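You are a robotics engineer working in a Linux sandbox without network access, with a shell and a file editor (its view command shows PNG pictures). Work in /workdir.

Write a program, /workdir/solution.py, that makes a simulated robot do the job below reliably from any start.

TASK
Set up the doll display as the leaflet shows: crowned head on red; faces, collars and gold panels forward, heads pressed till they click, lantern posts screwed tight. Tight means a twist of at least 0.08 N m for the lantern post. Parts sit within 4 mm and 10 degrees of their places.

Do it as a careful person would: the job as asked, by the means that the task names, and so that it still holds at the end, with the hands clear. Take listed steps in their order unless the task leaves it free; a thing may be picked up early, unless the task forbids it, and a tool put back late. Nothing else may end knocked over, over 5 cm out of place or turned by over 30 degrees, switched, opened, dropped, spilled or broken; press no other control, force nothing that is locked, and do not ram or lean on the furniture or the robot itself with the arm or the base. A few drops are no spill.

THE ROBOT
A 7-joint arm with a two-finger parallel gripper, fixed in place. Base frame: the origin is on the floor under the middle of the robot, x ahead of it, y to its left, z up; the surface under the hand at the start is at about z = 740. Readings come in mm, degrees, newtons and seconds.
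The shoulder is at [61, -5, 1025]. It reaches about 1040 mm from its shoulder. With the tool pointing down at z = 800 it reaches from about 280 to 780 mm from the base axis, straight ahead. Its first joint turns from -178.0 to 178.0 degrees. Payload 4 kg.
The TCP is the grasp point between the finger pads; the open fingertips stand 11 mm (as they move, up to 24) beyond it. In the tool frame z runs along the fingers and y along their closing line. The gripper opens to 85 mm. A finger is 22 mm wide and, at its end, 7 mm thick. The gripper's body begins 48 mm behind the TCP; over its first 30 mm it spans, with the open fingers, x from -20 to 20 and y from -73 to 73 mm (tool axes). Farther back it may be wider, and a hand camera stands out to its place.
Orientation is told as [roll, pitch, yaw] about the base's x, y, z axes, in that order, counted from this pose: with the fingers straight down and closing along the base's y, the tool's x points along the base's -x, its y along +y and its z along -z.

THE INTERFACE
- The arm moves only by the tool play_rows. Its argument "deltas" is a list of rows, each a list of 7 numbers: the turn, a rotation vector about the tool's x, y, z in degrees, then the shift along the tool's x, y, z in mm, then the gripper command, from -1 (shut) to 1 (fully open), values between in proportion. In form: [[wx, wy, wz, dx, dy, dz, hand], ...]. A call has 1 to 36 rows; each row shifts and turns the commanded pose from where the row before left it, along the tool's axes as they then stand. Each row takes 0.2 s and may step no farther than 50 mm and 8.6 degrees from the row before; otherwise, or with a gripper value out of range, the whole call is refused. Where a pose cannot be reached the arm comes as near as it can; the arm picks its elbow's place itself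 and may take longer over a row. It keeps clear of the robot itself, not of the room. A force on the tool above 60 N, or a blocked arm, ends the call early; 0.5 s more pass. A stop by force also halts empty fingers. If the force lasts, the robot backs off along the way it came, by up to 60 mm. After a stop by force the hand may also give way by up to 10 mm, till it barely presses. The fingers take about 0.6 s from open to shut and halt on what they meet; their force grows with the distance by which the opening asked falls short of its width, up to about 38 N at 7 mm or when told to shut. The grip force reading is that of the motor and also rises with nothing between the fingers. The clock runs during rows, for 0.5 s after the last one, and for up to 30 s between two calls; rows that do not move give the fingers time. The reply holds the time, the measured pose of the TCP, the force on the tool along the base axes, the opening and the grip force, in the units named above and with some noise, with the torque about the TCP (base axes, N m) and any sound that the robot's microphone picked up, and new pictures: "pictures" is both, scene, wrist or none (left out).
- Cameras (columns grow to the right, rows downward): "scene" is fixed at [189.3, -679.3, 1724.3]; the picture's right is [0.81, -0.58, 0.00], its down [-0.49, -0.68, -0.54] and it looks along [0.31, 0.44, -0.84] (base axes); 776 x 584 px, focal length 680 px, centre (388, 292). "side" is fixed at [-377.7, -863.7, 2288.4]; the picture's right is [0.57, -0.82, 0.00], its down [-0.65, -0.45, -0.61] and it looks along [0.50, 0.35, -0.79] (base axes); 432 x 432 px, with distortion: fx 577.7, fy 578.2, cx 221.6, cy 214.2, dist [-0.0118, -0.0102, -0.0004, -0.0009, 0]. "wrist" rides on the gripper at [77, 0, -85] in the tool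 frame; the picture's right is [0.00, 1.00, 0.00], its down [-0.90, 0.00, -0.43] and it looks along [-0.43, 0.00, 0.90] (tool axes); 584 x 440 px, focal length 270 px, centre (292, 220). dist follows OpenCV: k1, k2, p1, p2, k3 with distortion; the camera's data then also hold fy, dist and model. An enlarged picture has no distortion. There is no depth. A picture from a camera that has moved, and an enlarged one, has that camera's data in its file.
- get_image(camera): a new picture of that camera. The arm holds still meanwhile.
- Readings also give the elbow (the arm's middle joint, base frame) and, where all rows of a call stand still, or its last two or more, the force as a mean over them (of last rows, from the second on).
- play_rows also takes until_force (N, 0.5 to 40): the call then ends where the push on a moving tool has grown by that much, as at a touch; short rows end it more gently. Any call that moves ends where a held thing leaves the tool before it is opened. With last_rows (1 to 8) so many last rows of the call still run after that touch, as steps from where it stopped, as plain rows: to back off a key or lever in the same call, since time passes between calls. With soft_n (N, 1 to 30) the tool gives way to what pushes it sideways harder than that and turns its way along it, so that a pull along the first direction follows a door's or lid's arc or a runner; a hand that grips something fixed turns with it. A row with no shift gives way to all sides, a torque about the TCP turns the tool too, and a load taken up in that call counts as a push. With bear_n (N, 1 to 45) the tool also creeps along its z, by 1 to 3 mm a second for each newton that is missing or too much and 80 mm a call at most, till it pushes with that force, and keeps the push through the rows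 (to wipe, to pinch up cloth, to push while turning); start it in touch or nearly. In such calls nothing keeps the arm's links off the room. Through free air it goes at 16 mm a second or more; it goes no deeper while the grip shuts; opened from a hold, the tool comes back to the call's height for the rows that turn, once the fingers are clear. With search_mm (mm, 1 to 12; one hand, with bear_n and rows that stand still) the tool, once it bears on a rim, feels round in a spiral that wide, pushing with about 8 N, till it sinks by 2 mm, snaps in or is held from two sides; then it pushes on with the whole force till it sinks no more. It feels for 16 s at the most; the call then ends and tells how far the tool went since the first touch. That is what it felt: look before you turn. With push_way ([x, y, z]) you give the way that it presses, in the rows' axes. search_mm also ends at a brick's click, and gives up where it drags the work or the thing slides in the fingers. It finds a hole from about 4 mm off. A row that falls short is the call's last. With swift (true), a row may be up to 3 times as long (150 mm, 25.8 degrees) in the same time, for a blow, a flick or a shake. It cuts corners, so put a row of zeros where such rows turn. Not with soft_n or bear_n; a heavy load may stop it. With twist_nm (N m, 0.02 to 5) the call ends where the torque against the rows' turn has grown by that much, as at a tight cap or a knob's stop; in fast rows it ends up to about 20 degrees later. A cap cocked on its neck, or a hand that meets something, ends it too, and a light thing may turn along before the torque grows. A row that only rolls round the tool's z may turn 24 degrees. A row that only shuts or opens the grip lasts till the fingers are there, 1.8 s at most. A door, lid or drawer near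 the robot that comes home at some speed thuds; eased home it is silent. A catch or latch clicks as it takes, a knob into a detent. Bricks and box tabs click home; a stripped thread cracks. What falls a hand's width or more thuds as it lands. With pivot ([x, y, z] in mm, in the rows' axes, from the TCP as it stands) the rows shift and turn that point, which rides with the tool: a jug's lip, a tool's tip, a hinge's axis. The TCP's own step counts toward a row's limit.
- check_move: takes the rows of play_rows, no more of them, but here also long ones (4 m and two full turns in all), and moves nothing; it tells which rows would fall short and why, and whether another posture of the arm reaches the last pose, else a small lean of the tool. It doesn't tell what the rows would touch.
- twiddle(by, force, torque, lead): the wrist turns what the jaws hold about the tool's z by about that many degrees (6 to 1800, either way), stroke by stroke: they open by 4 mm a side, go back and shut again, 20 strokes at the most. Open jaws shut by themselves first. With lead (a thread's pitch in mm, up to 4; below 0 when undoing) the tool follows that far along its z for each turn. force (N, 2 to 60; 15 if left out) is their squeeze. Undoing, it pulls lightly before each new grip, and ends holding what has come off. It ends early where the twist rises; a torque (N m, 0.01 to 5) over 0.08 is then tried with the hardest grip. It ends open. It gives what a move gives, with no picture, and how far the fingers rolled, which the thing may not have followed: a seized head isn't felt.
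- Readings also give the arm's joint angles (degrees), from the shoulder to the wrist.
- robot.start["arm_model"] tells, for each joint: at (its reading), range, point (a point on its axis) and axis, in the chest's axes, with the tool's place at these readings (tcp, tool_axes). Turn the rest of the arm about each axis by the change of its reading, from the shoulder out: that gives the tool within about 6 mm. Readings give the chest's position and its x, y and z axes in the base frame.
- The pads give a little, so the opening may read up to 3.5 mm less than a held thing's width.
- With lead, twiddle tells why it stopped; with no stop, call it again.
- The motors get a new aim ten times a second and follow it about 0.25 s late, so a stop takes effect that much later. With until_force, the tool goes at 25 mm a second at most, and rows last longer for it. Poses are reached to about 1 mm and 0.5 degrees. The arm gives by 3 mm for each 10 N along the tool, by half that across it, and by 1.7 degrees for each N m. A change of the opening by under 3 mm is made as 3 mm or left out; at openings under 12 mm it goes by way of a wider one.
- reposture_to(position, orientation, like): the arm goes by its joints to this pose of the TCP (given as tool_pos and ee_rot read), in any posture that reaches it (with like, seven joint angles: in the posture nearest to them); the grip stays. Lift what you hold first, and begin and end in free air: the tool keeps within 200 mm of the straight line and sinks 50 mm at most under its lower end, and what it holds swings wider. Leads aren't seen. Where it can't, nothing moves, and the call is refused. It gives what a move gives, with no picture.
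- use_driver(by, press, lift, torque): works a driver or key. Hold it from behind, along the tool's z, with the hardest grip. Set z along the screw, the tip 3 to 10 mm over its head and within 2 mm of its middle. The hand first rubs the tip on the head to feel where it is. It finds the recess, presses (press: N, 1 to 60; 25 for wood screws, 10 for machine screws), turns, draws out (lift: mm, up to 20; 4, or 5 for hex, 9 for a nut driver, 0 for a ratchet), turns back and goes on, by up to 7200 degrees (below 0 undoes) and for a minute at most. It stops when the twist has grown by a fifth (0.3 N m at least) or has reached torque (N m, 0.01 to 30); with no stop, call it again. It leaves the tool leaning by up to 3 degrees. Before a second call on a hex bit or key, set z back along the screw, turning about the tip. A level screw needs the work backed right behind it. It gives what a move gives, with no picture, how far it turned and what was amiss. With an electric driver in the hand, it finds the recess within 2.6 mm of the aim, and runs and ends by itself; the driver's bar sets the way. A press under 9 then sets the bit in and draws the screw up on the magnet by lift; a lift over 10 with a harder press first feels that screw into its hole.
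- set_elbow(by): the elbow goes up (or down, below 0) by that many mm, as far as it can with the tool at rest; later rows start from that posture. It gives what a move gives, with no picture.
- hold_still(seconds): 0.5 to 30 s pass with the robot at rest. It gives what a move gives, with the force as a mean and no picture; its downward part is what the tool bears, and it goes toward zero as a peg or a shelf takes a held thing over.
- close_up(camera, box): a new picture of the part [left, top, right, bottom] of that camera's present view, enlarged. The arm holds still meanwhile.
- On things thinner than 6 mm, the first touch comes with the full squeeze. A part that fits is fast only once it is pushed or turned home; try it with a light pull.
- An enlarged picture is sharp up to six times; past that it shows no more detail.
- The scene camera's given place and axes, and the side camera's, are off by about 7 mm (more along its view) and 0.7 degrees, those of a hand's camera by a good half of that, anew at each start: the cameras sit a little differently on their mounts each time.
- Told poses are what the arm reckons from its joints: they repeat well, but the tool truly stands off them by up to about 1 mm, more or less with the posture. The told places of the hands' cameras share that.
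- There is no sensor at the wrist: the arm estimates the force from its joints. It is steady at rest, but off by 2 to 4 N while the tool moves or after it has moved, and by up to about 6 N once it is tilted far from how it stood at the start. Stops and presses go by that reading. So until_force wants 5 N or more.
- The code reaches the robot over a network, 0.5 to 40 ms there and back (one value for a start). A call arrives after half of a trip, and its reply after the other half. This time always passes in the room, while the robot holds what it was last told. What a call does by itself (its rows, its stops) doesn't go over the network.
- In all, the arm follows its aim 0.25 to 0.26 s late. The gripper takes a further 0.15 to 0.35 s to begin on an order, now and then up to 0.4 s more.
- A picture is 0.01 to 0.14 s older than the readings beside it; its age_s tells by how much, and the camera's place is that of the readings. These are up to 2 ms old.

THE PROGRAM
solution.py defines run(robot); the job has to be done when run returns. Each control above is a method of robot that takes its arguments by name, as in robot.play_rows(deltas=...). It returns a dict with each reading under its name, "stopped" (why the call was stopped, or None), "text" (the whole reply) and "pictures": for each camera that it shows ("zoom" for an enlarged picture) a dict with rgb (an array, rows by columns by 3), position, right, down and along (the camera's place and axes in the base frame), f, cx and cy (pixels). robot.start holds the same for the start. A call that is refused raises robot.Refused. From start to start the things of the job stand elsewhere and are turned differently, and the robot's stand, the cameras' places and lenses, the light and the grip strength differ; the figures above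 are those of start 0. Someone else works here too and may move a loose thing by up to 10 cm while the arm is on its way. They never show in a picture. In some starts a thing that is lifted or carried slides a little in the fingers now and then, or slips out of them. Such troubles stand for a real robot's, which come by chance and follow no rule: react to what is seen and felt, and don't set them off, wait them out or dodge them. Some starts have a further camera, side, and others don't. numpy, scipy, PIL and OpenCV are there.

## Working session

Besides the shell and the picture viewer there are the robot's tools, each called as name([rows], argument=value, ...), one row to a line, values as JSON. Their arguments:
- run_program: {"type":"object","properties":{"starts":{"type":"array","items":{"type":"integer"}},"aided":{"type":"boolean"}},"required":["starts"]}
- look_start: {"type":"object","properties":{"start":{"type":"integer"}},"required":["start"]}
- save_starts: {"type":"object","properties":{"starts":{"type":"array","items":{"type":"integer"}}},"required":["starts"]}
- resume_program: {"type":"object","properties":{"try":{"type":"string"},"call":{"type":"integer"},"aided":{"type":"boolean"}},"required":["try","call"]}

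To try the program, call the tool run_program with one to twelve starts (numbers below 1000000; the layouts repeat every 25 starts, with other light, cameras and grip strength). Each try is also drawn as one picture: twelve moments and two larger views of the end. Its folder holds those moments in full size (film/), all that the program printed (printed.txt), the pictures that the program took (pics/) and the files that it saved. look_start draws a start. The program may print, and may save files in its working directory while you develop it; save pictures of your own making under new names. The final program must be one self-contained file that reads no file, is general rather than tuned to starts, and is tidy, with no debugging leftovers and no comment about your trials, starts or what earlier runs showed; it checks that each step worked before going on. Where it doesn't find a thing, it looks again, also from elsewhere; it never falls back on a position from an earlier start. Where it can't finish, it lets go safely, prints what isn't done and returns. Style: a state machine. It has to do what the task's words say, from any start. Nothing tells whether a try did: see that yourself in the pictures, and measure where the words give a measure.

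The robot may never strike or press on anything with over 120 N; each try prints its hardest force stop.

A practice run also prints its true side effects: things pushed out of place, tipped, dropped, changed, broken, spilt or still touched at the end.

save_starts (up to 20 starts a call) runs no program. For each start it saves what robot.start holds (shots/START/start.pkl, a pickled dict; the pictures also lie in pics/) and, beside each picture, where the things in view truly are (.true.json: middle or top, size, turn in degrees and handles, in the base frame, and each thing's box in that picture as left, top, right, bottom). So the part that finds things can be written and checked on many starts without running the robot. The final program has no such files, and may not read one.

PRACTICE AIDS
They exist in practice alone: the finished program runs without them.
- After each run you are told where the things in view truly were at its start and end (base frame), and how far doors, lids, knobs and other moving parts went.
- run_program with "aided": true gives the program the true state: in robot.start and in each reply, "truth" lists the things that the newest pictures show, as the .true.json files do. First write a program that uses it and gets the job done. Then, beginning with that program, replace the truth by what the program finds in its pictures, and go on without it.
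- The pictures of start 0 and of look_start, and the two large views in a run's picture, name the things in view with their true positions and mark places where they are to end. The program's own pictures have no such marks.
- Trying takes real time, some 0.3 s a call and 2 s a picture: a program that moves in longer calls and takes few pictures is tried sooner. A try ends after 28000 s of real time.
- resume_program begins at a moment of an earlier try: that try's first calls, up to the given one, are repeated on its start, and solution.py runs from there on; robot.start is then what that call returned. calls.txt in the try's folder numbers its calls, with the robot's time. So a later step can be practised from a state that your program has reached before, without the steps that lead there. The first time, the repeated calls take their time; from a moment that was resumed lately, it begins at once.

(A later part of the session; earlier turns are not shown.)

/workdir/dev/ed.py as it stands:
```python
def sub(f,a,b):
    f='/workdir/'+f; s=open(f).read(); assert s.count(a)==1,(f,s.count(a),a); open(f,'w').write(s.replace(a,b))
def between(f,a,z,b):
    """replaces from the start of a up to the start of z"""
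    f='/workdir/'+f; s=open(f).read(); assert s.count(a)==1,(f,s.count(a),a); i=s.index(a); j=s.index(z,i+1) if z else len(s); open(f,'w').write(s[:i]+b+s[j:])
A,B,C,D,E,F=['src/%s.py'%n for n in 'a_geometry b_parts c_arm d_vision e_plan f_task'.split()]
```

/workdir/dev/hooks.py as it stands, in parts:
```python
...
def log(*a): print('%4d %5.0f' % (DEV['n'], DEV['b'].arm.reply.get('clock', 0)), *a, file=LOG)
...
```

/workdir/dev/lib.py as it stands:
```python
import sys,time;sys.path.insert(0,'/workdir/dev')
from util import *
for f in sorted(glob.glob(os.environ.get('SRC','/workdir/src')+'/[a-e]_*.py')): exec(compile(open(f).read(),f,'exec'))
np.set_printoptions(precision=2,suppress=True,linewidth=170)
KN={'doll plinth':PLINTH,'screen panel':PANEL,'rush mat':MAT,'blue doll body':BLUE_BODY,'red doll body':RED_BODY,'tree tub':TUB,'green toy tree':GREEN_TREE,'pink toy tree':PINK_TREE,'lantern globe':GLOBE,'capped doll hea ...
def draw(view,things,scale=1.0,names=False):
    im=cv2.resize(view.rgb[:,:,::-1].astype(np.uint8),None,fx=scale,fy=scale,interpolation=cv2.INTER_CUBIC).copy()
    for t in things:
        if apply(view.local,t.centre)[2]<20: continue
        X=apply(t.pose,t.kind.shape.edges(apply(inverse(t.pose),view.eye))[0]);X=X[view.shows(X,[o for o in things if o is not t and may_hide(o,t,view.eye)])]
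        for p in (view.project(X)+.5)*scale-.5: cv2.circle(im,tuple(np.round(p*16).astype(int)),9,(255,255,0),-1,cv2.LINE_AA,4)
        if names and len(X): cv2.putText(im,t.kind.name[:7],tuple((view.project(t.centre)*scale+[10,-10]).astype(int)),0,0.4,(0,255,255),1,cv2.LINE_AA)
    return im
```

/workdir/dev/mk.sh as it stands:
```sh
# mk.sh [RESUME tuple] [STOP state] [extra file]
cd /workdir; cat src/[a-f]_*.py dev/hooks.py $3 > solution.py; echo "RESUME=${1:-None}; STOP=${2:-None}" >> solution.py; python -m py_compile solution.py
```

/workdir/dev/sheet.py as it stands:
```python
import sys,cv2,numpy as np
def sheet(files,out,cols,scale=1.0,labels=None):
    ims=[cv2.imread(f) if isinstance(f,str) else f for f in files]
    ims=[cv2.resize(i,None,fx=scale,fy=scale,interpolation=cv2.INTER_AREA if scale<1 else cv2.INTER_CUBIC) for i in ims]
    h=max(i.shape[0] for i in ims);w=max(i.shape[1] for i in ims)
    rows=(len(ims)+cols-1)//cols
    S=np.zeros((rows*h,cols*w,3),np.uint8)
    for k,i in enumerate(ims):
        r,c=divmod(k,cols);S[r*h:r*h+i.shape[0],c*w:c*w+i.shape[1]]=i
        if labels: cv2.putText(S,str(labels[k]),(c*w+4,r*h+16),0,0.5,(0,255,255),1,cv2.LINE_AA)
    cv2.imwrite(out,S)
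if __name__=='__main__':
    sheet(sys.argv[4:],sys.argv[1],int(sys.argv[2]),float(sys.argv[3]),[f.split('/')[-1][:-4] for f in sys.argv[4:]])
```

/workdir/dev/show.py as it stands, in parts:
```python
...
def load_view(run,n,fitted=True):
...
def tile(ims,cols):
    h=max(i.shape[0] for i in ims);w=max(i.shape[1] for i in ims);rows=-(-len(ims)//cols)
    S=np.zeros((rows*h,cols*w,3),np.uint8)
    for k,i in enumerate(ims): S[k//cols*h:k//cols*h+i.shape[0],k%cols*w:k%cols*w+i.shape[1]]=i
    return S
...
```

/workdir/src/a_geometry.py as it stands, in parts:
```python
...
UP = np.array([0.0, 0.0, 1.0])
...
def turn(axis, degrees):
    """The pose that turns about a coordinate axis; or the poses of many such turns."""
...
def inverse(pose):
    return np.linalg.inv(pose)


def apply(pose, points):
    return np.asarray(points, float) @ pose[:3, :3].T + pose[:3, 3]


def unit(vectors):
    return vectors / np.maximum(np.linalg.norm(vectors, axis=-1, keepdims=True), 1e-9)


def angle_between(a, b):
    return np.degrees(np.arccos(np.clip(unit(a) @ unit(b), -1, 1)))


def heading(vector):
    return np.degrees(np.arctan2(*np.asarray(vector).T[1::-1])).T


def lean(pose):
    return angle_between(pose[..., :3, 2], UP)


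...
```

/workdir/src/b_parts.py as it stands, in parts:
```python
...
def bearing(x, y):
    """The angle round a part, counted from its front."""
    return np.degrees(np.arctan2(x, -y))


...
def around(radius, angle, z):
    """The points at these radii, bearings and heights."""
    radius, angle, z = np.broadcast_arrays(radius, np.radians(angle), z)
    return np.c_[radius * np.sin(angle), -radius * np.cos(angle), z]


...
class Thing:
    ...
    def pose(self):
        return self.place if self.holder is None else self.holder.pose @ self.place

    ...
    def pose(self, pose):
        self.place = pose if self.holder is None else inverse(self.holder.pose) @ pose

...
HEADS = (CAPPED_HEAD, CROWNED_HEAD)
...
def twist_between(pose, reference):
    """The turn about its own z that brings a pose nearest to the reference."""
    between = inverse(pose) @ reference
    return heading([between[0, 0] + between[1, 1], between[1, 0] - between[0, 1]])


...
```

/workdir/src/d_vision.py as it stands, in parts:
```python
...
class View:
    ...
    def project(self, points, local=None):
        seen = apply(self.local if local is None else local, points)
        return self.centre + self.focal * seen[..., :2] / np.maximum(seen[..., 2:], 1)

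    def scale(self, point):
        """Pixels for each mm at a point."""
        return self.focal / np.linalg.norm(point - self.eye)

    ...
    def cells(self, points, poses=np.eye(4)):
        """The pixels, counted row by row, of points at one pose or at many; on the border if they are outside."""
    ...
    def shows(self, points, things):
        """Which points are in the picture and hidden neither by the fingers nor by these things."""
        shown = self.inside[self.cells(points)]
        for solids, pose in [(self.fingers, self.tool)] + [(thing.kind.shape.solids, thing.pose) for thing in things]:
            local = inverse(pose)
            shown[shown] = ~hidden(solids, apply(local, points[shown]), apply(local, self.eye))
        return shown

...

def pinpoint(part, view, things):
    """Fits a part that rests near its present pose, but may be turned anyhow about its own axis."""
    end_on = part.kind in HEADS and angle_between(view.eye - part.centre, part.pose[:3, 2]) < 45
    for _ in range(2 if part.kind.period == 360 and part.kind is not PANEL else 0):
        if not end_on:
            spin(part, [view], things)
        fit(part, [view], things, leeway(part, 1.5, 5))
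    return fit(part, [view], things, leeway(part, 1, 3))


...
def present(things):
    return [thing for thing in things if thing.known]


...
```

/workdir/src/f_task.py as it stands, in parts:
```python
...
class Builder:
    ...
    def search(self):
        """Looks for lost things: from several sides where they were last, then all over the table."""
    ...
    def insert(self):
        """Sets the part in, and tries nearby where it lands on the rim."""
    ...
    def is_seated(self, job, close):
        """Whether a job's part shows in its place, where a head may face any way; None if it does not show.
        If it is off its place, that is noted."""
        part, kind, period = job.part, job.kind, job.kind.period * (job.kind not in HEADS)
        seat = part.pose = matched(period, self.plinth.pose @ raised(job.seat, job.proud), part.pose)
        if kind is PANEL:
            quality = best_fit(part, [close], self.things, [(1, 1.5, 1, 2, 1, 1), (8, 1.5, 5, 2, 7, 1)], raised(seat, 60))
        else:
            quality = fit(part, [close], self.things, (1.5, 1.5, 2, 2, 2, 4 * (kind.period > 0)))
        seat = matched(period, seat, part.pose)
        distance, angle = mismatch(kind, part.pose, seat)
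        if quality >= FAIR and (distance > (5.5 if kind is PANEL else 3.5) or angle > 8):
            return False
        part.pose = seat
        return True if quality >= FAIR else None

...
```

```bash
cd /workdir && sed -n 125,175p runs/030_start100/log.txt | cut -c1-200; sed -n 245,262p runs/030_start100/calls.txt | cut -c1-200
```

```text
 207   327   fit plinth q=0.0 view [207] moved [0. 0. 0. 0. 0. 0.]
 208   327   fit lantern post q=0.68 view [208] moved [-1.8 -3.8  2.  -0.6  0.3  0. ]
 210   333     play_   F [-0.1, -0.9, 1.0] Tz 0.2 gap 85.1 q3 -2.4   
 211   335   best_fit plinth q=0.68 view [211] moved [-0.5 -3.4 -0.   0.   0.  -0.5]
 212   335   fit lantern post q=0.68 view [212] moved [-0.5 -0.1  0.4  0.2 -0.3  0. ]
 212   335 == screw lantern post
 215   345     set_e   F [-0.5, -0.2, -0.5] Tz 0.01 gap 32.4 q3 -24.3 [-33  37 -24  86  16  61 151]  
 216   347   best_fit plinth q=0.79 view [216] moved [ 0.1 -0.4 -0.   0.   0.  -0.1]
 219   349     play_ 9.0  F [-0.2, 0.9, 0.4] Tz 0.08 gap 32.4 q3 -22.9   
 220   350     play_   F [-1.1, -0.5, 0.5] Tz 0.05 gap 20.3 q3 -22.9   
 222   356     play_   F [1.0, 0.9, 0.5] Tz 0.03 gap 32.8 q3 72.8   
 225   362     play_   F [-0.6, -1.1, 1.0] Tz -0.03 gap 20.3 q3 -67.5   
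 227   367     play_   F [0.2, -0.5, -0.7] Tz -0.11 gap 32.8 q3 66.4   
 231   374     play_   F [-0.1, -0.6, -0.3] Tz 0.02 gap 20.3 q3 -69.0   
 233   380     play_   F [1.0, -0.4, 0.9] Tz -0.01 gap 32.8 q3 61.5   
 236   388     play_   F [0.7, 0.5, 0.1] Tz 0.0 gap 20.3 q3 -64.8   
 238   393     play_   F [-0.7, -0.4, -0.1] Tz 0.01 gap 33.1 q3 66.0   
 241   399     play_   F [0.3, -1.5, 0.6] Tz -0.1 gap 20.3 q3 -69.2   
 243   405     play_   F [0.9, -0.3, 0.1] Tz 0.04 gap 32.8 q3 61.3   
 246   412     play_   F [-0.5, -0.3, 1.6] Tz -0.09 gap 21.6 q3 -63.3   
 248   417     play_   F [1.1, -0.3, -0.4] Tz 0.0 gap 32.8 q3 70.9   
 251   423     play_   F [-1.1, -1.5, 0.0] Tz 0.11 gap 20.3 q3 -64.4   
 252   424     play_   F [0.2, -1.9, -0.9] Tz -0.04 gap 0.0 q3 62.3   stopped in row 12: the held thing left the tool; t
 252   429   !! Trouble('the hand was stopped as it turned') 
 252   429 == recover lantern post
 253   429     play_   F [0.8, -3.3, -0.1] Tz -0.09 gap 10.8 q3 62.4   
 254   430     set_e   F [0.0, -3.2, -1.7] Tz 0.0 gap 10.8 q3 24.0 [ -4  40  24  91 -18  53 -84]  
 255   433 == choose 
 255   433 == verify lantern post
 256   433   fit plinth q=0.55 view [256] moved [ 0.5  5.6 -0.  -0.   0.  -0.9]
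 257   433   fit lantern post q=0.33 view [257] moved [-0.4  8.5  4.   4.  -1.6 -0. ]
 259   436     play_   F [0.2, -0.4, 0.6] Tz -0.05 gap 84.8 q3 17.4   
 260   438   best_fit plinth q=0.66 view [260] moved [ 1.8 13.3 -0.   0.   0.  -0.3]
 261   438   fit lantern post q=0.67 view [261] moved [-0.6  0.   1.2  0.3 -0.4 -0. ]
 261   438 == screw lantern post
 264   448   best_fit plinth q=0.78 view [264] moved [-0.1 -0.4 -0.   0.   0.   0.1]
 267   450     play_ 9.0  F [-0.1, -1.0, -0.4] Tz 0.02 gap 33.1 q3 -28.8   
 268   452     play_   F [-0.3, -0.3, 0.0] Tz -0.02 gap 20.9 q3 -28.8   
 270   457     play_   F [0.5, 0.0, -0.3] Tz -0.02 gap 32.4 q3 71.5   
 274   464     play_   F [1.2, -1.1, -0.6] Tz -0.04 gap 20.9 q3 -70.2   
 282   473     play_   F [0.5, 0.4, 0.4] Tz 0.04 gap 32.8 q3 -65.1   
 290   484 == choose 
 290   484 == plan mat
 290   484   plan plinth w 47.6 gaps (69.6, 60.6) cost 1.7 tilt 0 0 cpu 0.2
 290   484 == approach mat
 292   488     play_   F [0.4, -0.7, -0.3] Tz 0.02 gap 69.7 q3 -50.2   
 293   489     set_e   F [-0.4, -0.3, -0.8] Tz -0.06 gap 69.7 q3 -22.5 [-40  31 -22 118  20  35  60]  
 294   491   best_fit mat q=0.79 view [294] moved [-0.6  0.2 -0.   0.  -0.   0.1]
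 295   491   pinpoint mat q=0.84 view [295] moved [-0.2 -0.3 -0.   0.  -0.  -0.3]
 295   491 == grip mat
 297   492     play_ 9.0  F [-0.1, -0.3, 0.2] Tz 0.0 gap 69.7 q3 -17.0   
245 411.9 s play_rows
246 413.1 s play_rows
247 417.2 s play_rows
248 418.4 s play_rows
249 422.5 s play_rows
250 423.2 s play_rows
251 424.4 s play_rows
252 429.0 s play_rows
253 430.1 s play_rows
254 432.2 s set_elbow
255 433.3 s play_rows
256 433.4 s get_image
257 433.5 s close_up
258 436.4 s play_rows
259 437.8 s play_rows
260 437.8 s get_image
261 438.1 s close_up
262 446.1 s play_rows
```

```bash
cd /workdir; ls shots | head -40; for s in 100 101 102 103 104 105 106 110 112 113 114; do echo $s $(grep "fit crowned head\|fit capped head" runs/030_start$s/log.txt | grep -v best_fit | sed -e 's/.*fit //; s/moved.*//; s/head //; s/view //' | tr '\n' ' '); done
```

```text
0
1
10
11
12
13
14
15
16
17
18
19
2
20
21
22
23
24
3
4
5
6
7
8
9
100 capped q=0.69 [396] crowned q=0.8 [423] capped q=0.64 [572] crowned q=0.67 [573]
101 capped q=0.71 [329] capped q=0.74 [341] crowned q=0.73 [374] capped q=0.68 [513] crowned q=0.66 [514]
102 capped q=0.72 [380] crowned q=0.8 [406] capped q=0.71 [549] crowned q=0.77 [550]
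103 capped q=0.69 [327] crowned q=0.8 [349] capped q=0.68 [492] crowned q=0.69 [493]
104 capped q=0.71 [348] crowned q=0.72 [388] capped q=0.69 [534] crowned q=0.69 [535]
105 capped q=0.72 [349] crowned q=0.79 [374] capped q=0.66 [520] crowned q=0.69 [521]
106 capped q=0.77 [412] crowned q=0.76 [436] crowned q=0.81 [448] capped q=0.72 [589] crowned q=0.78 [590]
110 capped q=0.73 [359] crowned q=0.8 [405] capped q=0.67 [552] crowned q=0.7 [553]
112 capped q=0.7 [396] crowned q=0.78 [428] capped q=0.67 [582] crowned q=0.69 [583]
113 capped q=0.71 [344] crowned q=0.8 [367] capped q=0.67 [515] crowned q=0.68 [516]
114 capped q=0.73 [405] crowned q=0.81 [449] capped q=0.69 [588] crowned q=0.74 [589]
```

```bash
cd /workdir; python dev/show.py 030_start100 4 0.55 423r 030_start101 374r 030_start102 406r 030_start103 349r 030_start104 388r 030_start105 374r 030_start106 448r 030_start110 405r 030_start112 428r 030_start113 367r 030_start114 449r 030_start101 341r; grep -n "capped head" runs/030_start101/log.txt | tail -22 | cut -c1-150;  grep -n "fit capped head" runs/030_start105/log.txt | cut -c1-150
```

```text
208: 307   492 == plan capped head
210: 307   492 == approach capped head
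211: 309   497   best_fit capped head q=0.71 view [309] moved [ 0.5 -0.5 -0.1  1.4 -2.1  0.2]
212: 310   497   pinpoint capped head q=0.8 view [310] moved [-0.2  0.4  0.3  0.2 -0.4  0.2]
213: 310   497 == grip capped head
216: 314   502 == carry capped head
219: 318   510   fit_held capped head q=0.72 view [318] moved [ 0.6  0.5 -0.8 -0.5 -0.2  0. ]
220: 318   510 == insert capped head
222: 321   514 == press capped head
224: 323   517 == release capped head
226: 325   520 == verify capped head
229: 329   526   fit capped head q=0.71 view [329] moved [-0.   1.2  0.7 -0.1 -0.4 -2.1]
230: 329   526 == turn_head capped head
234: 337   539 == verify capped head
237: 341   545   fit capped head q=0.74 view [341] moved [ 0.2  0.9  0.9  0.  -0.3 -3.2]
412: 513   809   fit capped head q=0.68 view [513] moved [ 0.2  0.2  0.5  0.1 -0.  -0.2]
214: 311   515   best_fit capped head q=0.67 view [311] moved [-0.2 -0.1 -0.8 -2.   3.1 -0. ]
219: 314   516   best_fit capped head q=0.68 view [314] moved [ 0.5  0.3 -0.1  0.1 -1.   0. ]
235: 326   532   best_fit capped head q=0.72 view [326] moved [-0.3 -0.4  0.4  2.6  3.6  0.3]
240: 329   534   best_fit capped head q=0.69 view [329] moved [ 0.3  0.4 -0.2  0.1 -1.5 -0.7]
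258: 349   566   fit capped head q=0.72 view [349] moved [ 0.1  0.8  0.6  0.2 -0.7 -0.3]
435: 520   818   fit capped head q=0.66 view [520] moved [ 0.1  0.4  0.5 -0.4 -0.  -1.1]
```

View /tmp/s.png

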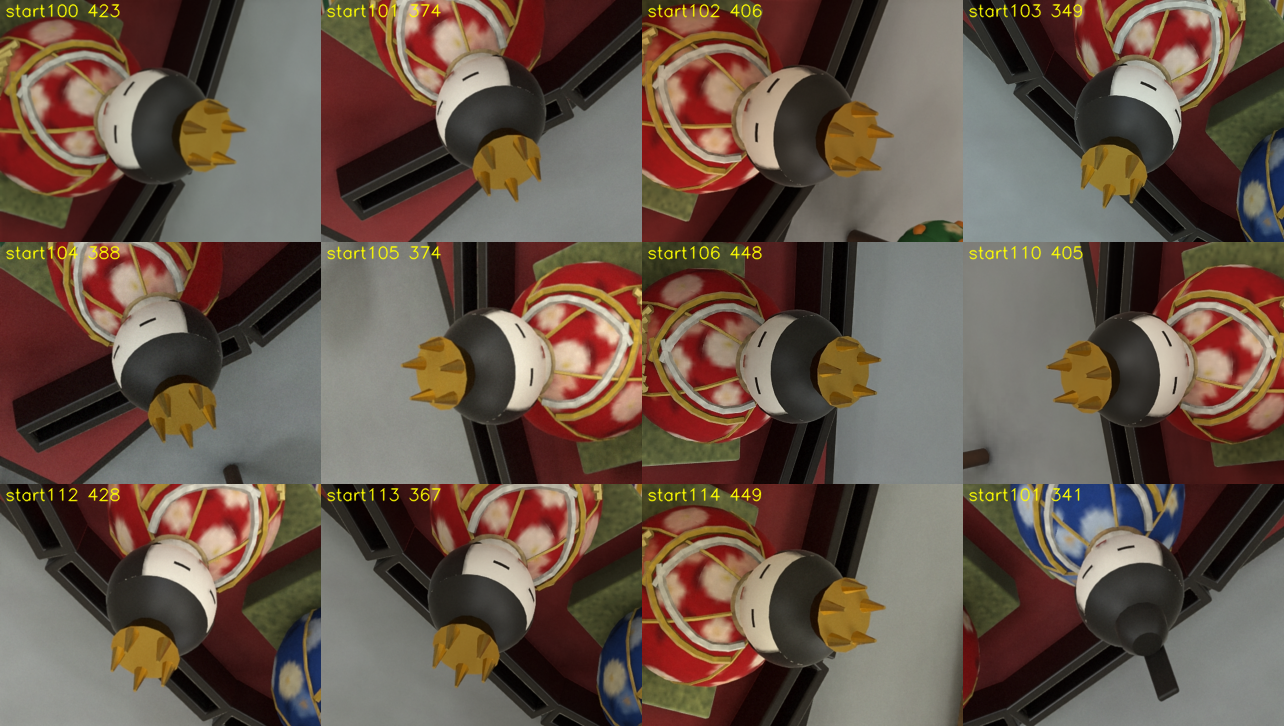

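```bash
cd /workdir && sed -n '/^def head_shape/,/^def plinth_shape/p' src/b_parts.py; ls runs/030_start101; cat dev/util.py | head -40
```

```text
def head_shape(headgear, nape):
    """nape is the height at which the hair ends behind."""
    def girth(z):
        return np.sqrt(14.7 ** 2 - (z - 15.8) ** 2)

    def paint(x, y, z, material):
        material[(material == "black") & (z < np.where(abs(bearing(x, y)) < 62, 21.7, nape))] = "white"

    heights = np.linspace(nape + 1, 21, 14)
    hairline = [curve(around(girth(heights), side, heights)) for side in (-62, 62)]
    hairline += [curve(around(girth(21.7), np.linspace(-58, 58, 24), 21.7))]
    if nape > 4:
        hairline += [curve(around(girth(nape), np.linspace(66, 294, 36), nape))]
    neck = Lathe([(0, -13.5, "wood"), (3.2, -13.5, "wood"), (4, -12.5, "wood"), (4, 0, "white"), (8, 0, "white"),
                  (8, 3.2, "white"), (0, 3.2, "white")])
    return Shape([neck, Lathe(arc(14.7, 14.7, 15.8, 1.1, 30.5, "black", 20))] + headgear, hairline, paint)


def crown():
    spikes = rod(7.5, 7, "any", shift(0, 0, 35.2), crisp=False)
    return [Lathe([(0, 29, "gold"), (6.2, 29, "gold"), (8.75, 35.2, "gold"), (0, 35.2, "gold")]), spikes]


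def cap():
    tail = Box((7, 2.2, 19), "black", shift(0, 5, 33.4))
    return [Lathe([(0, 29, "black"), (7, 29, "black"), (5.3, 36, "black"), (0, 36, "black")]), tail]


def globe_shape():
    def paint(x, y, z, material):
        material[np.hypot(x, y) < 4] = "any"

    paper = Lathe([(0, 0, "white")] + arc(21, 21, 17, 0, 34, "white") + [(0, 34, "white")])
    return Shape([paper], bore(3.35, 1.05, 34), paint)


def tree_shape(leaves):
    return Shape([rod(3.9, 31, "bark"), Lathe(arc(20, 20, 49.5, 29.5, 69.5, leaves, 20))])


def panel_shape():
    def paint(x, y, z, material):
        material[(y < -2.8) & (abs(x) < 37.1) & (abs(z - 62.2) < 57.8)] = "gilt"

    return Shape([Box((81.7, 5.8, 124.5), "black")], [rectangle(74.2, 115.6, shift(0, -2.95, 62.2) @ turn("x", 90))], paint)


STUDS = [shift(x, -8) for x in (-133, 133)]
DOWELS = [shift(x, -60) for x in (-82, 82)]
PEGS = [shift(x, 8) for x in (-42, 42)]
SLOTS = [shift(-87.75, 56.05) @ turn("z", 20), shift(0, 72), shift(87.75, 56.05) @ turn("z", -20)]
BLOCK_HOLES = [shift(x, y, 20) for x in (-30, 30) for y in (-30, 30)]
RACK_SLOTS = [shift(0, y, 4) for y in (-50, 0, 50)]


def plinth_shape():
calls.txt
film
film.png
log.txt
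pics
printed.txt
solution.py
v
import json,cv2,numpy as np,sys,pickle,glob,os
sys.path.insert(0,'/workdir/dev')
from sheet import sheet
def load(f):
    f=f[:-4] if f.endswith('.png') else f
    p=json.load(open(f+'.json'))
    for k in ('position','right','down','along'): p[k]=np.array(p[k])
    p['rgb']=cv2.imread(f+'.png')[:,:,::-1].copy()
    return p
def truth(i):
    return json.load(open(f'/workdir/shots/{i%25}/pics/000_scene.true.json'))['things']
def save(f,rgb): cv2.imwrite(f,np.ascontiguousarray(rgb[:,:,::-1]))
```

```bash
cd /workdir/dev && cat > t_face.py <<'EOF'
from show import *
TR={100:0,101:-7,102:0,103:1,104:2,105:-6,106:2,110:0,112:0,113:2,114:-1}
import re
def cases(name):
    for s in TR:
        run='030_start%d'%s
        for l in open('/workdir/runs/%s/log.txt'%run):
            m=re.search(r' fit %s q=\S+ view \[(\d+)\]'%name,l)
            if m: yield s,run,int(m[1])
if __name__=='__main__':
  for name in ('capped head','crowned head'):
    for s,run,n in cases(name):
        v,T=load_view(run,n);h=v.fitted[0];pl=T[0]
        rel=inverse(pl.pose)@h.pose
        eye=apply(inverse(h.pose),v.eye)
        print(name,s,n,'true',TR[s] if name[1]=='a' else '?','est %.1f'%heading(rel[:3,0]),'view bearing %.0f elev %.0f scale %.1f'%(bearing(*eye[:2]),90-angle_between(eye,UP),v.scale(h.centre)))
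EOF
python t_face.py
```

```text
capped head 100 396 true 0 est 3.8 view bearing -34 elev 50 scale 6.4
capped head 100 572 true 0 est 3.4 view bearing -47 elev 43 scale 4.9
capped head 101 329 true -7 est 7.9 view bearing -30 elev 52 scale 6.4
capped head 101 341 true -7 est -3.2 view bearing -18 elev 52 scale 6.4
capped head 101 513 true -7 est -3.4 view bearing -30 elev 43 scale 4.8
capped head 102 380 true 0 est -1.7 view bearing 8 elev 50 scale 6.7
capped head 102 549 true 0 est 0.3 view bearing 27 elev 40 scale 4.5
capped head 103 327 true 1 est 0.7 view bearing -32 elev 50 scale 6.3
capped head 103 492 true 1 est 0.7 view bearing -47 elev 44 scale 4.8
capped head 104 348 true 2 est 2.2 view bearing -26 elev 51 scale 6.5
capped head 104 534 true 2 est 1.1 view bearing -19 elev 44 scale 4.7
capped head 105 349 true -6 est -5.3 view bearing -21 elev 52 scale 6.4
capped head 105 520 true -6 est -6.4 view bearing -32 elev 43 scale 4.9
capped head 106 412 true 2 est 0.1 view bearing 9 elev 53 scale 6.5
capped head 106 589 true 2 est 2.5 view bearing 16 elev 43 scale 4.4
capped head 110 359 true 0 est -0.3 view bearing -20 elev 50 scale 6.4
capped head 110 552 true 0 est -0.4 view bearing -33 elev 42 scale 4.8
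capped head 112 396 true 0 est 0.4 view bearing -33 elev 52 scale 6.6
capped head 112 582 true 0 est -0.4 view bearing -27 elev 45 scale 4.9
capped head 113 344 true 2 est 2.1 view bearing -37 elev 52 scale 6.5
capped head 113 515 true 2 est 1.9 view bearing -32 elev 46 scale 4.8
capped head 114 405 true -1 est 1.1 view bearing 21 elev 52 scale 6.6
capped head 114 588 true -1 est 0.5 view bearing 30 elev 41 scale 4.4
crowned head 100 423 true ? est 0.2 view bearing 9 elev 52 scale 6.5
crowned head 100 573 true ? est -0.5 view bearing -55 elev 36 scale 4.2
crowned head 101 374 true ? est -4.2 view bearing -26 elev 52 scale 6.5
crowned head 101 514 true ? est -1.9 view bearing -45 elev 38 scale 4.3
crowned head 102 406 true ? est -1.5 view bearing 11 elev 50 scale 6.8
crowned head 102 550 true ? est -0.0 view bearing 10 elev 44 scale 4.7
crowned head 103 349 true ? est 1.0 view bearing 34 elev 50 scale 6.3
crowned head 103 493 true ? est 1.8 view bearing -59 elev 37 scale 4.1
crowned head 104 388 true ? est -4.5 view bearing -27 elev 50 scale 6.5
crowned head 104 535 true ? est -1.7 view bearing -32 elev 40 scale 4.4
crowned head 105 374 true ? est -0.4 view bearing -10 elev 51 scale 6.4
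crowned head 105 521 true ? est -1.0 view bearing -50 elev 37 scale 4.2
crowned head 106 436 true ? est 7.2 view bearing -12 elev 53 scale 6.4
crowned head 106 448 true ? est -5.2 view bearing 2 elev 54 scale 6.3
crowned head 106 590 true ? est -4.3 view bearing 4 elev 45 scale 4.5
crowned head 110 405 true ? est -0.1 view bearing -3 elev 52 scale 6.5
crowned head 110 553 true ? est 0.4 view bearing -47 elev 37 scale 4.2
crowned head 112 428 true ? est 3.3 view bearing 32 elev 49 scale 6.6
crowned head 112 583 true ? est 2.2 view bearing -45 elev 39 scale 4.4
crowned head 113 367 true ? est 3.2 view bearing 30 elev 49 scale 6.4
crowned head 113 516 true ? est 1.5 view bearing -46 elev 40 scale 4.2
crowned head 114 449 true ? est 0.0 view bearing 11 elev 52 scale 6.6
crowned head 114 589 true ? est 0.5 view bearing 13 elev 45 scale 4.7
```

```bash
cd /workdir/dev && cat > t_face2.py <<'EOF'
from t_face import *
ims=[]
for name in ('capped head','crowned head'):
  for s,run,n in list(cases(name))[::2][:9]:
    v,T=load_view(run,n);h=v.fitted[0];pl=T[0]
    P=h.pose
    if name[1]=='a': P=P@turn('z',TR[s]-heading((inverse(pl.pose)@P)[:3,0]))
    A,Z=np.meshgrid(np.arange(-90,90.1,0.5),np.arange(28,4,-0.125))
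    X=around(np.sqrt(14.7**2-(Z.ravel()-15.8)**2),A.ravel(),Z.ravel())
    px=v.project(apply(P,X)).reshape(*A.shape,2).astype(np.float32)
    im=cv2.remap(v.rgb[:,:,::-1].astype(np.uint8).copy(),px[...,0],px[...,1],cv2.INTER_CUBIC)
    for a in (-62,-30,0,30,62): cv2.line(im,(int((a+90)*2),0),(int((a+90)*2),30),(0,255,0),1);cv2.line(im,(int((a+90)*2),150),(int((a+90)*2),200),(0,255,0),1)
    for z in (10,15,20): cv2.line(im,(0,int((28-z)*8)),(50,int((28-z)*8)),(0,255,0),1)
    cv2.putText(im,'%d %d'%(s,n),(5,16),0,0.5,(0,255,255),1,cv2.LINE_AA)
    ims.append(im)
cv2.imwrite('/tmp/s.png',tile(ims,3))
EOF
python t_face2.py
```

```text
(no output)
```

View /tmp/s.png

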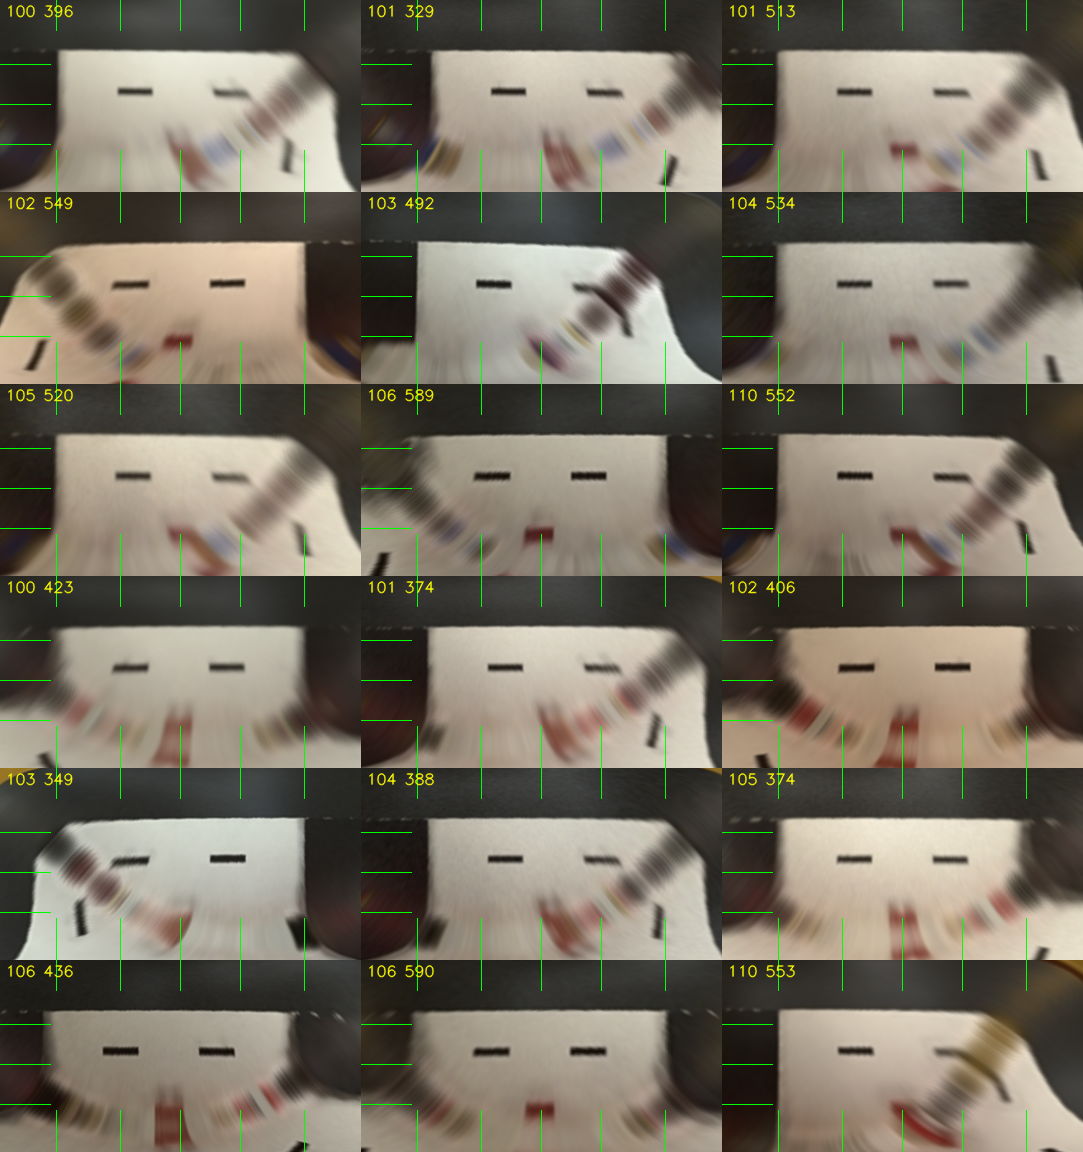

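```bash
cd /workdir && cat > /tmp/e.py <<'EOF'
import sys; sys.path.insert(0,'dev')
from ed import *
sub(D,'''def pinpoint(part, view, things):''','''def read_face(head, view, things):
    """Turns a head about its own axis, by a little, to where its eyes and hairline agree best with a view."""
    angles, heights = np.reshape(np.meshgrid(np.arange(-90, 91), (16.2, 16.5, 16.8, 19)), (2, -1))
    points = apply(head.pose, around(np.sqrt(14.7 ** 2 - (heights - 15.8) ** 2), angles, heights))
    facing = np.sum(unit(points - apply(head.pose, (0, 0, 15.8))) * unit(view.eye - points), axis=1)
    weights = np.maximum(facing - 0.3, 0) * view.shows(points, [thing for thing in things if thing is not head])
    levels = view.rgb.mean(axis=2).ravel()[view.cells(points)]
    if weights.any():
        dark, light = np.percentile(levels[weights > 0], (5, 95))
        turns = np.array(sorted(np.arange(-15, 15.1, 0.5), key=abs))
        aside = np.abs(angles - turns[:, None])
        skin = np.minimum(62 - aside, np.where(heights < 18, np.abs(aside - 24) - 9, np.inf)).clip(-1, 1)
        if light > 2 * dark:
            head.pose = head.pose @ turn("z", turns[np.argmax(skin @ (weights * (levels - (dark + light) / 2)))])


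def pinpoint(part, view, things):''')
EOF
python /tmp/e.py; cd dev; cat > t_face3.py <<'EOF'
from t_face import *
for name in ('capped head','crowned head'):
    for s,run,n in cases(name):
        v,T=load_view(run,n);h=v.fitted[0];pl=T[0]
        a=heading((inverse(pl.pose)@h.pose)[:3,0]); P=h.pose; out=[]
        for d in (0,-8,8):
            h.pose=P@turn('z',d); read_face(h,v,present(T)); out.append(heading((inverse(pl.pose)@h.pose)[:3,0]))
        print(name,s,n,'true',TR[s] if name[1]=='a' else '?','est %.1f'%a,np.round(out,1))
import re
for s in TR:
    run='030_start%d'%s;o=[]
    for l in open('/workdir/runs/%s/log.txt'%run):
        m=re.search(r' pinpoint (\w+) head q=(\S+) view \[(\d+)\]',l)
        if m:
            v,T=load_view(run,int(m[3]));h=v.fitted[0];P=h.pose;r0=np.degrees(np.arcsin(P[2,1]));read_face(h,v,present(T))
            eye=apply(inverse(P),v.eye)
            o.append('%s %s lean %.0f up %.1f->%.1f d %.1f (b %.0f)'%(m[1][:2],m[3],lean(P),r0,np.degrees(np.arcsin(h.pose[2,1])),twist_between(P,h.pose),bearing(*eye[:2])))
    print(s,' | '.join(o))
EOF
python t_face3.py
```

```text
capped head 100 396 true 0 est 3.8 [1.8 1.8 1.8]
capped head 100 572 true 0 est 3.4 [1.4 1.4 1.4]
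capped head 101 329 true -7 est 7.9 [0.9 0.9 0.9]
capped head 101 341 true -7 est -3.2 [-6.2 -6.2 -6.2]
capped head 101 513 true -7 est -3.4 [-6.4 -6.4 -6.4]
capped head 102 380 true 0 est -1.7 [0.3 0.3 0.3]
capped head 102 549 true 0 est 0.3 [-0.7 -0.7 -0.7]
capped head 103 327 true 1 est 0.7 [1.7 1.7 1.7]
capped head 103 492 true 1 est 0.7 [1.7 1.7 1.7]
capped head 104 348 true 2 est 2.2 [3.2 3.2 3.2]
capped head 104 534 true 2 est 1.1 [2.1 2.1 2.1]
capped head 105 349 true -6 est -5.3 [-5.3 -5.3 -5.3]
capped head 105 520 true -6 est -6.4 [-5.4 -5.4 -5.4]
capped head 106 412 true 2 est 0.1 [2.1 2.1 2.1]
capped head 106 589 true 2 est 2.5 [1.5 1.5 1.5]
capped head 110 359 true 0 est -0.3 [0.7 0.7 0.7]
capped head 110 552 true 0 est -0.4 [0.6 0.6 0.6]
capped head 112 396 true 0 est 0.4 [1.4 1.4 1.4]
capped head 112 582 true 0 est -0.4 [0.6 0.6 0.6]
capped head 113 344 true 2 est 2.1 [3.1 3.1 3.1]
capped head 113 515 true 2 est 1.9 [2.9 2.9 2.9]
capped head 114 405 true -1 est 1.1 [-0.9 -0.9 -0.9]
capped head 114 588 true -1 est 0.5 [-0.5 -0.5 -0.5]
crowned head 100 423 true ? est 0.2 [-0.8 -0.8 -0.8]
crowned head 100 573 true ? est -0.5 [0.5 0.5 0.5]
crowned head 101 374 true ? est -4.2 [1.8 1.8 1.8]
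crowned head 101 514 true ? est -1.9 [2.1 2.1 2.1]
crowned head 102 406 true ? est -1.5 [-0.5 -0.5 -0.5]
crowned head 102 550 true ? est -0.0 [-1. -1. -1.]
crowned head 103 349 true ? est 1.0 [-0. -0. -0.]
crowned head 103 493 true ? est 1.8 [1.8 1.8 1.8]
crowned head 104 388 true ? est -4.5 [1.5 1.5 1.5]
crowned head 104 535 true ? est -1.7 [1.3 1.3 1.3]
crowned head 105 374 true ? est -0.4 [-0.4 -0.4 -0.4]
crowned head 105 521 true ? est -1.0 [0. 0. 0.]
crowned head 106 436 true ? est 7.2 [1.2 1.2 1.2]
crowned head 106 448 true ? est -5.2 [-5.2 -5.2 -5.2]
crowned head 106 590 true ? est -4.3 [-5.3 -5.3 -5.3]
crowned head 110 405 true ? est -0.1 [0.9 0.9 0.9]
crowned head 110 553 true ? est 0.4 [1.4 1.4 1.4]
crowned head 112 428 true ? est 3.3 [2.3 2.3 2.3]
crowned head 112 583 true ? est 2.2 [3.2 3.2 3.2]
crowned head 113 367 true ? est 3.2 [1.2 1.2 1.2]
crowned head 113 516 true ? est 1.5 [2.5 2.5 2.5]
crowned head 114 449 true ? est 0.0 [-1. -1. -1.]
crowned head 114 589 true ? est 0.5 [-0.5 -0.5 -0.5]
100 ca 373 lean 90 up -0.2->-0.2 d -0.0 (b 90) | ca 376 lean 91 up 0.0->0.0 d -0.0 (b 90) | cr 399 lean 88 up 0.8->0.8 d 0.0 (b 94) | cr 402 lean 88 up 0.7->0.7 d 0.0 (b 92)
101 ca 310 lean 91 up -0.1->-0.1 d 0.0 (b 91) | cr 346 lean 90 up 1.3->1.3 d 0.0 (b 96) | cr 350 lean 88 up 0.6->0.6 d 0.0 (b 107)
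102 ca 340 lean 90 up 0.5->0.5 d 0.0 (b 107) | ca 356 lean 91 up -0.5->-0.5 d 0.0 (b 85) | cr 384 lean 90 up 1.3->1.3 d -0.0 (b 93) | cr 387 lean 90 up 1.3->1.3 d 0.0 (b 92)
103 ca 307 lean 91 up 0.2->0.2 d -0.0 (b 90) | cr 331 lean 89 up 1.4->1.4 d -0.0 (b 92)
104 ca 324 lean 91 up 0.7->0.7 d 0.0 (b 94) | ca 327 lean 91 up 0.1->0.1 d 0.0 (b 91) | cr 351 lean 89 up 1.1->1.1 d 0.0 (b 92) | cr 368 lean 90 up -1.9->-1.9 d -0.0 (b 89)
105 ca 312 lean 91 up 0.1->0.1 d 0.0 (b 92) | ca 315 lean 91 up 0.2->0.2 d -0.0 (b 92) | ca 327 lean 100 up 15.3->15.3 d -0.0 (b 111) | ca 330 lean 100 up 15.3->15.3 d -0.0 (b 111) | cr 352 lean 89 up 0.8->0.8 d 0.0 (b 93) | cr 355 lean 88 up 0.5->0.5 d -0.0 (b 94)
106 ca 392 lean 90 up -0.1->-0.1 d -0.0 (b 93) | cr 415 lean 89 up 0.8->0.8 d -0.0 (b 84)
110 ca 325 lean 91 up 1.1->1.1 d -0.0 (b 125) | ca 341 lean 90 up 0.6->0.6 d 0.0 (b 87) | cr 362 lean 88 up 1.0->1.0 d -0.0 (b 91) | cr 378 lean 90 up -3.6->-3.6 d 0.0 (b 81)
112 ca 357 lean 91 up 0.2->0.2 d 0.0 (b 90) | ca 360 lean 91 up 0.1->0.1 d 0.0 (b 91) | ca 377 lean 90 up -1.0->-1.0 d -0.0 (b 89) | cr 399 lean 89 up 0.8->0.8 d 0.0 (b 91) | cr 402 lean 88 up 0.5->0.5 d 0.0 (b 91)
113 ca 320 lean 91 up 0.6->0.6 d 0.0 (b 90) | ca 324 lean 91 up 0.3->0.3 d 0.0 (b 93) | cr 347 lean 88 up 0.9->0.9 d 0.0 (b 94)
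114 ca 386 lean 91 up 0.5->0.5 d 0.0 (b 92) | cr 413 lean 88 up 0.7->0.7 d 0.0 (b 94) | cr 429 lean 0 up 0.0->0.0 d -0.0 (b -122)
```

```bash
cd /workdir && cat > /tmp/e.py <<'EOF'
import sys; sys.path.insert(0,'dev')
from ed import *
sub(F,'''4 * (kind.period > 0)))
        seat = matched''','''4 * (kind.period > 0)))
        if kind in HEADS:
            read_face(part, close, self.things)
        seat = matched''')
EOF
python /tmp/e.py && bash dev/mk.sh
```

```text
(no output)
```

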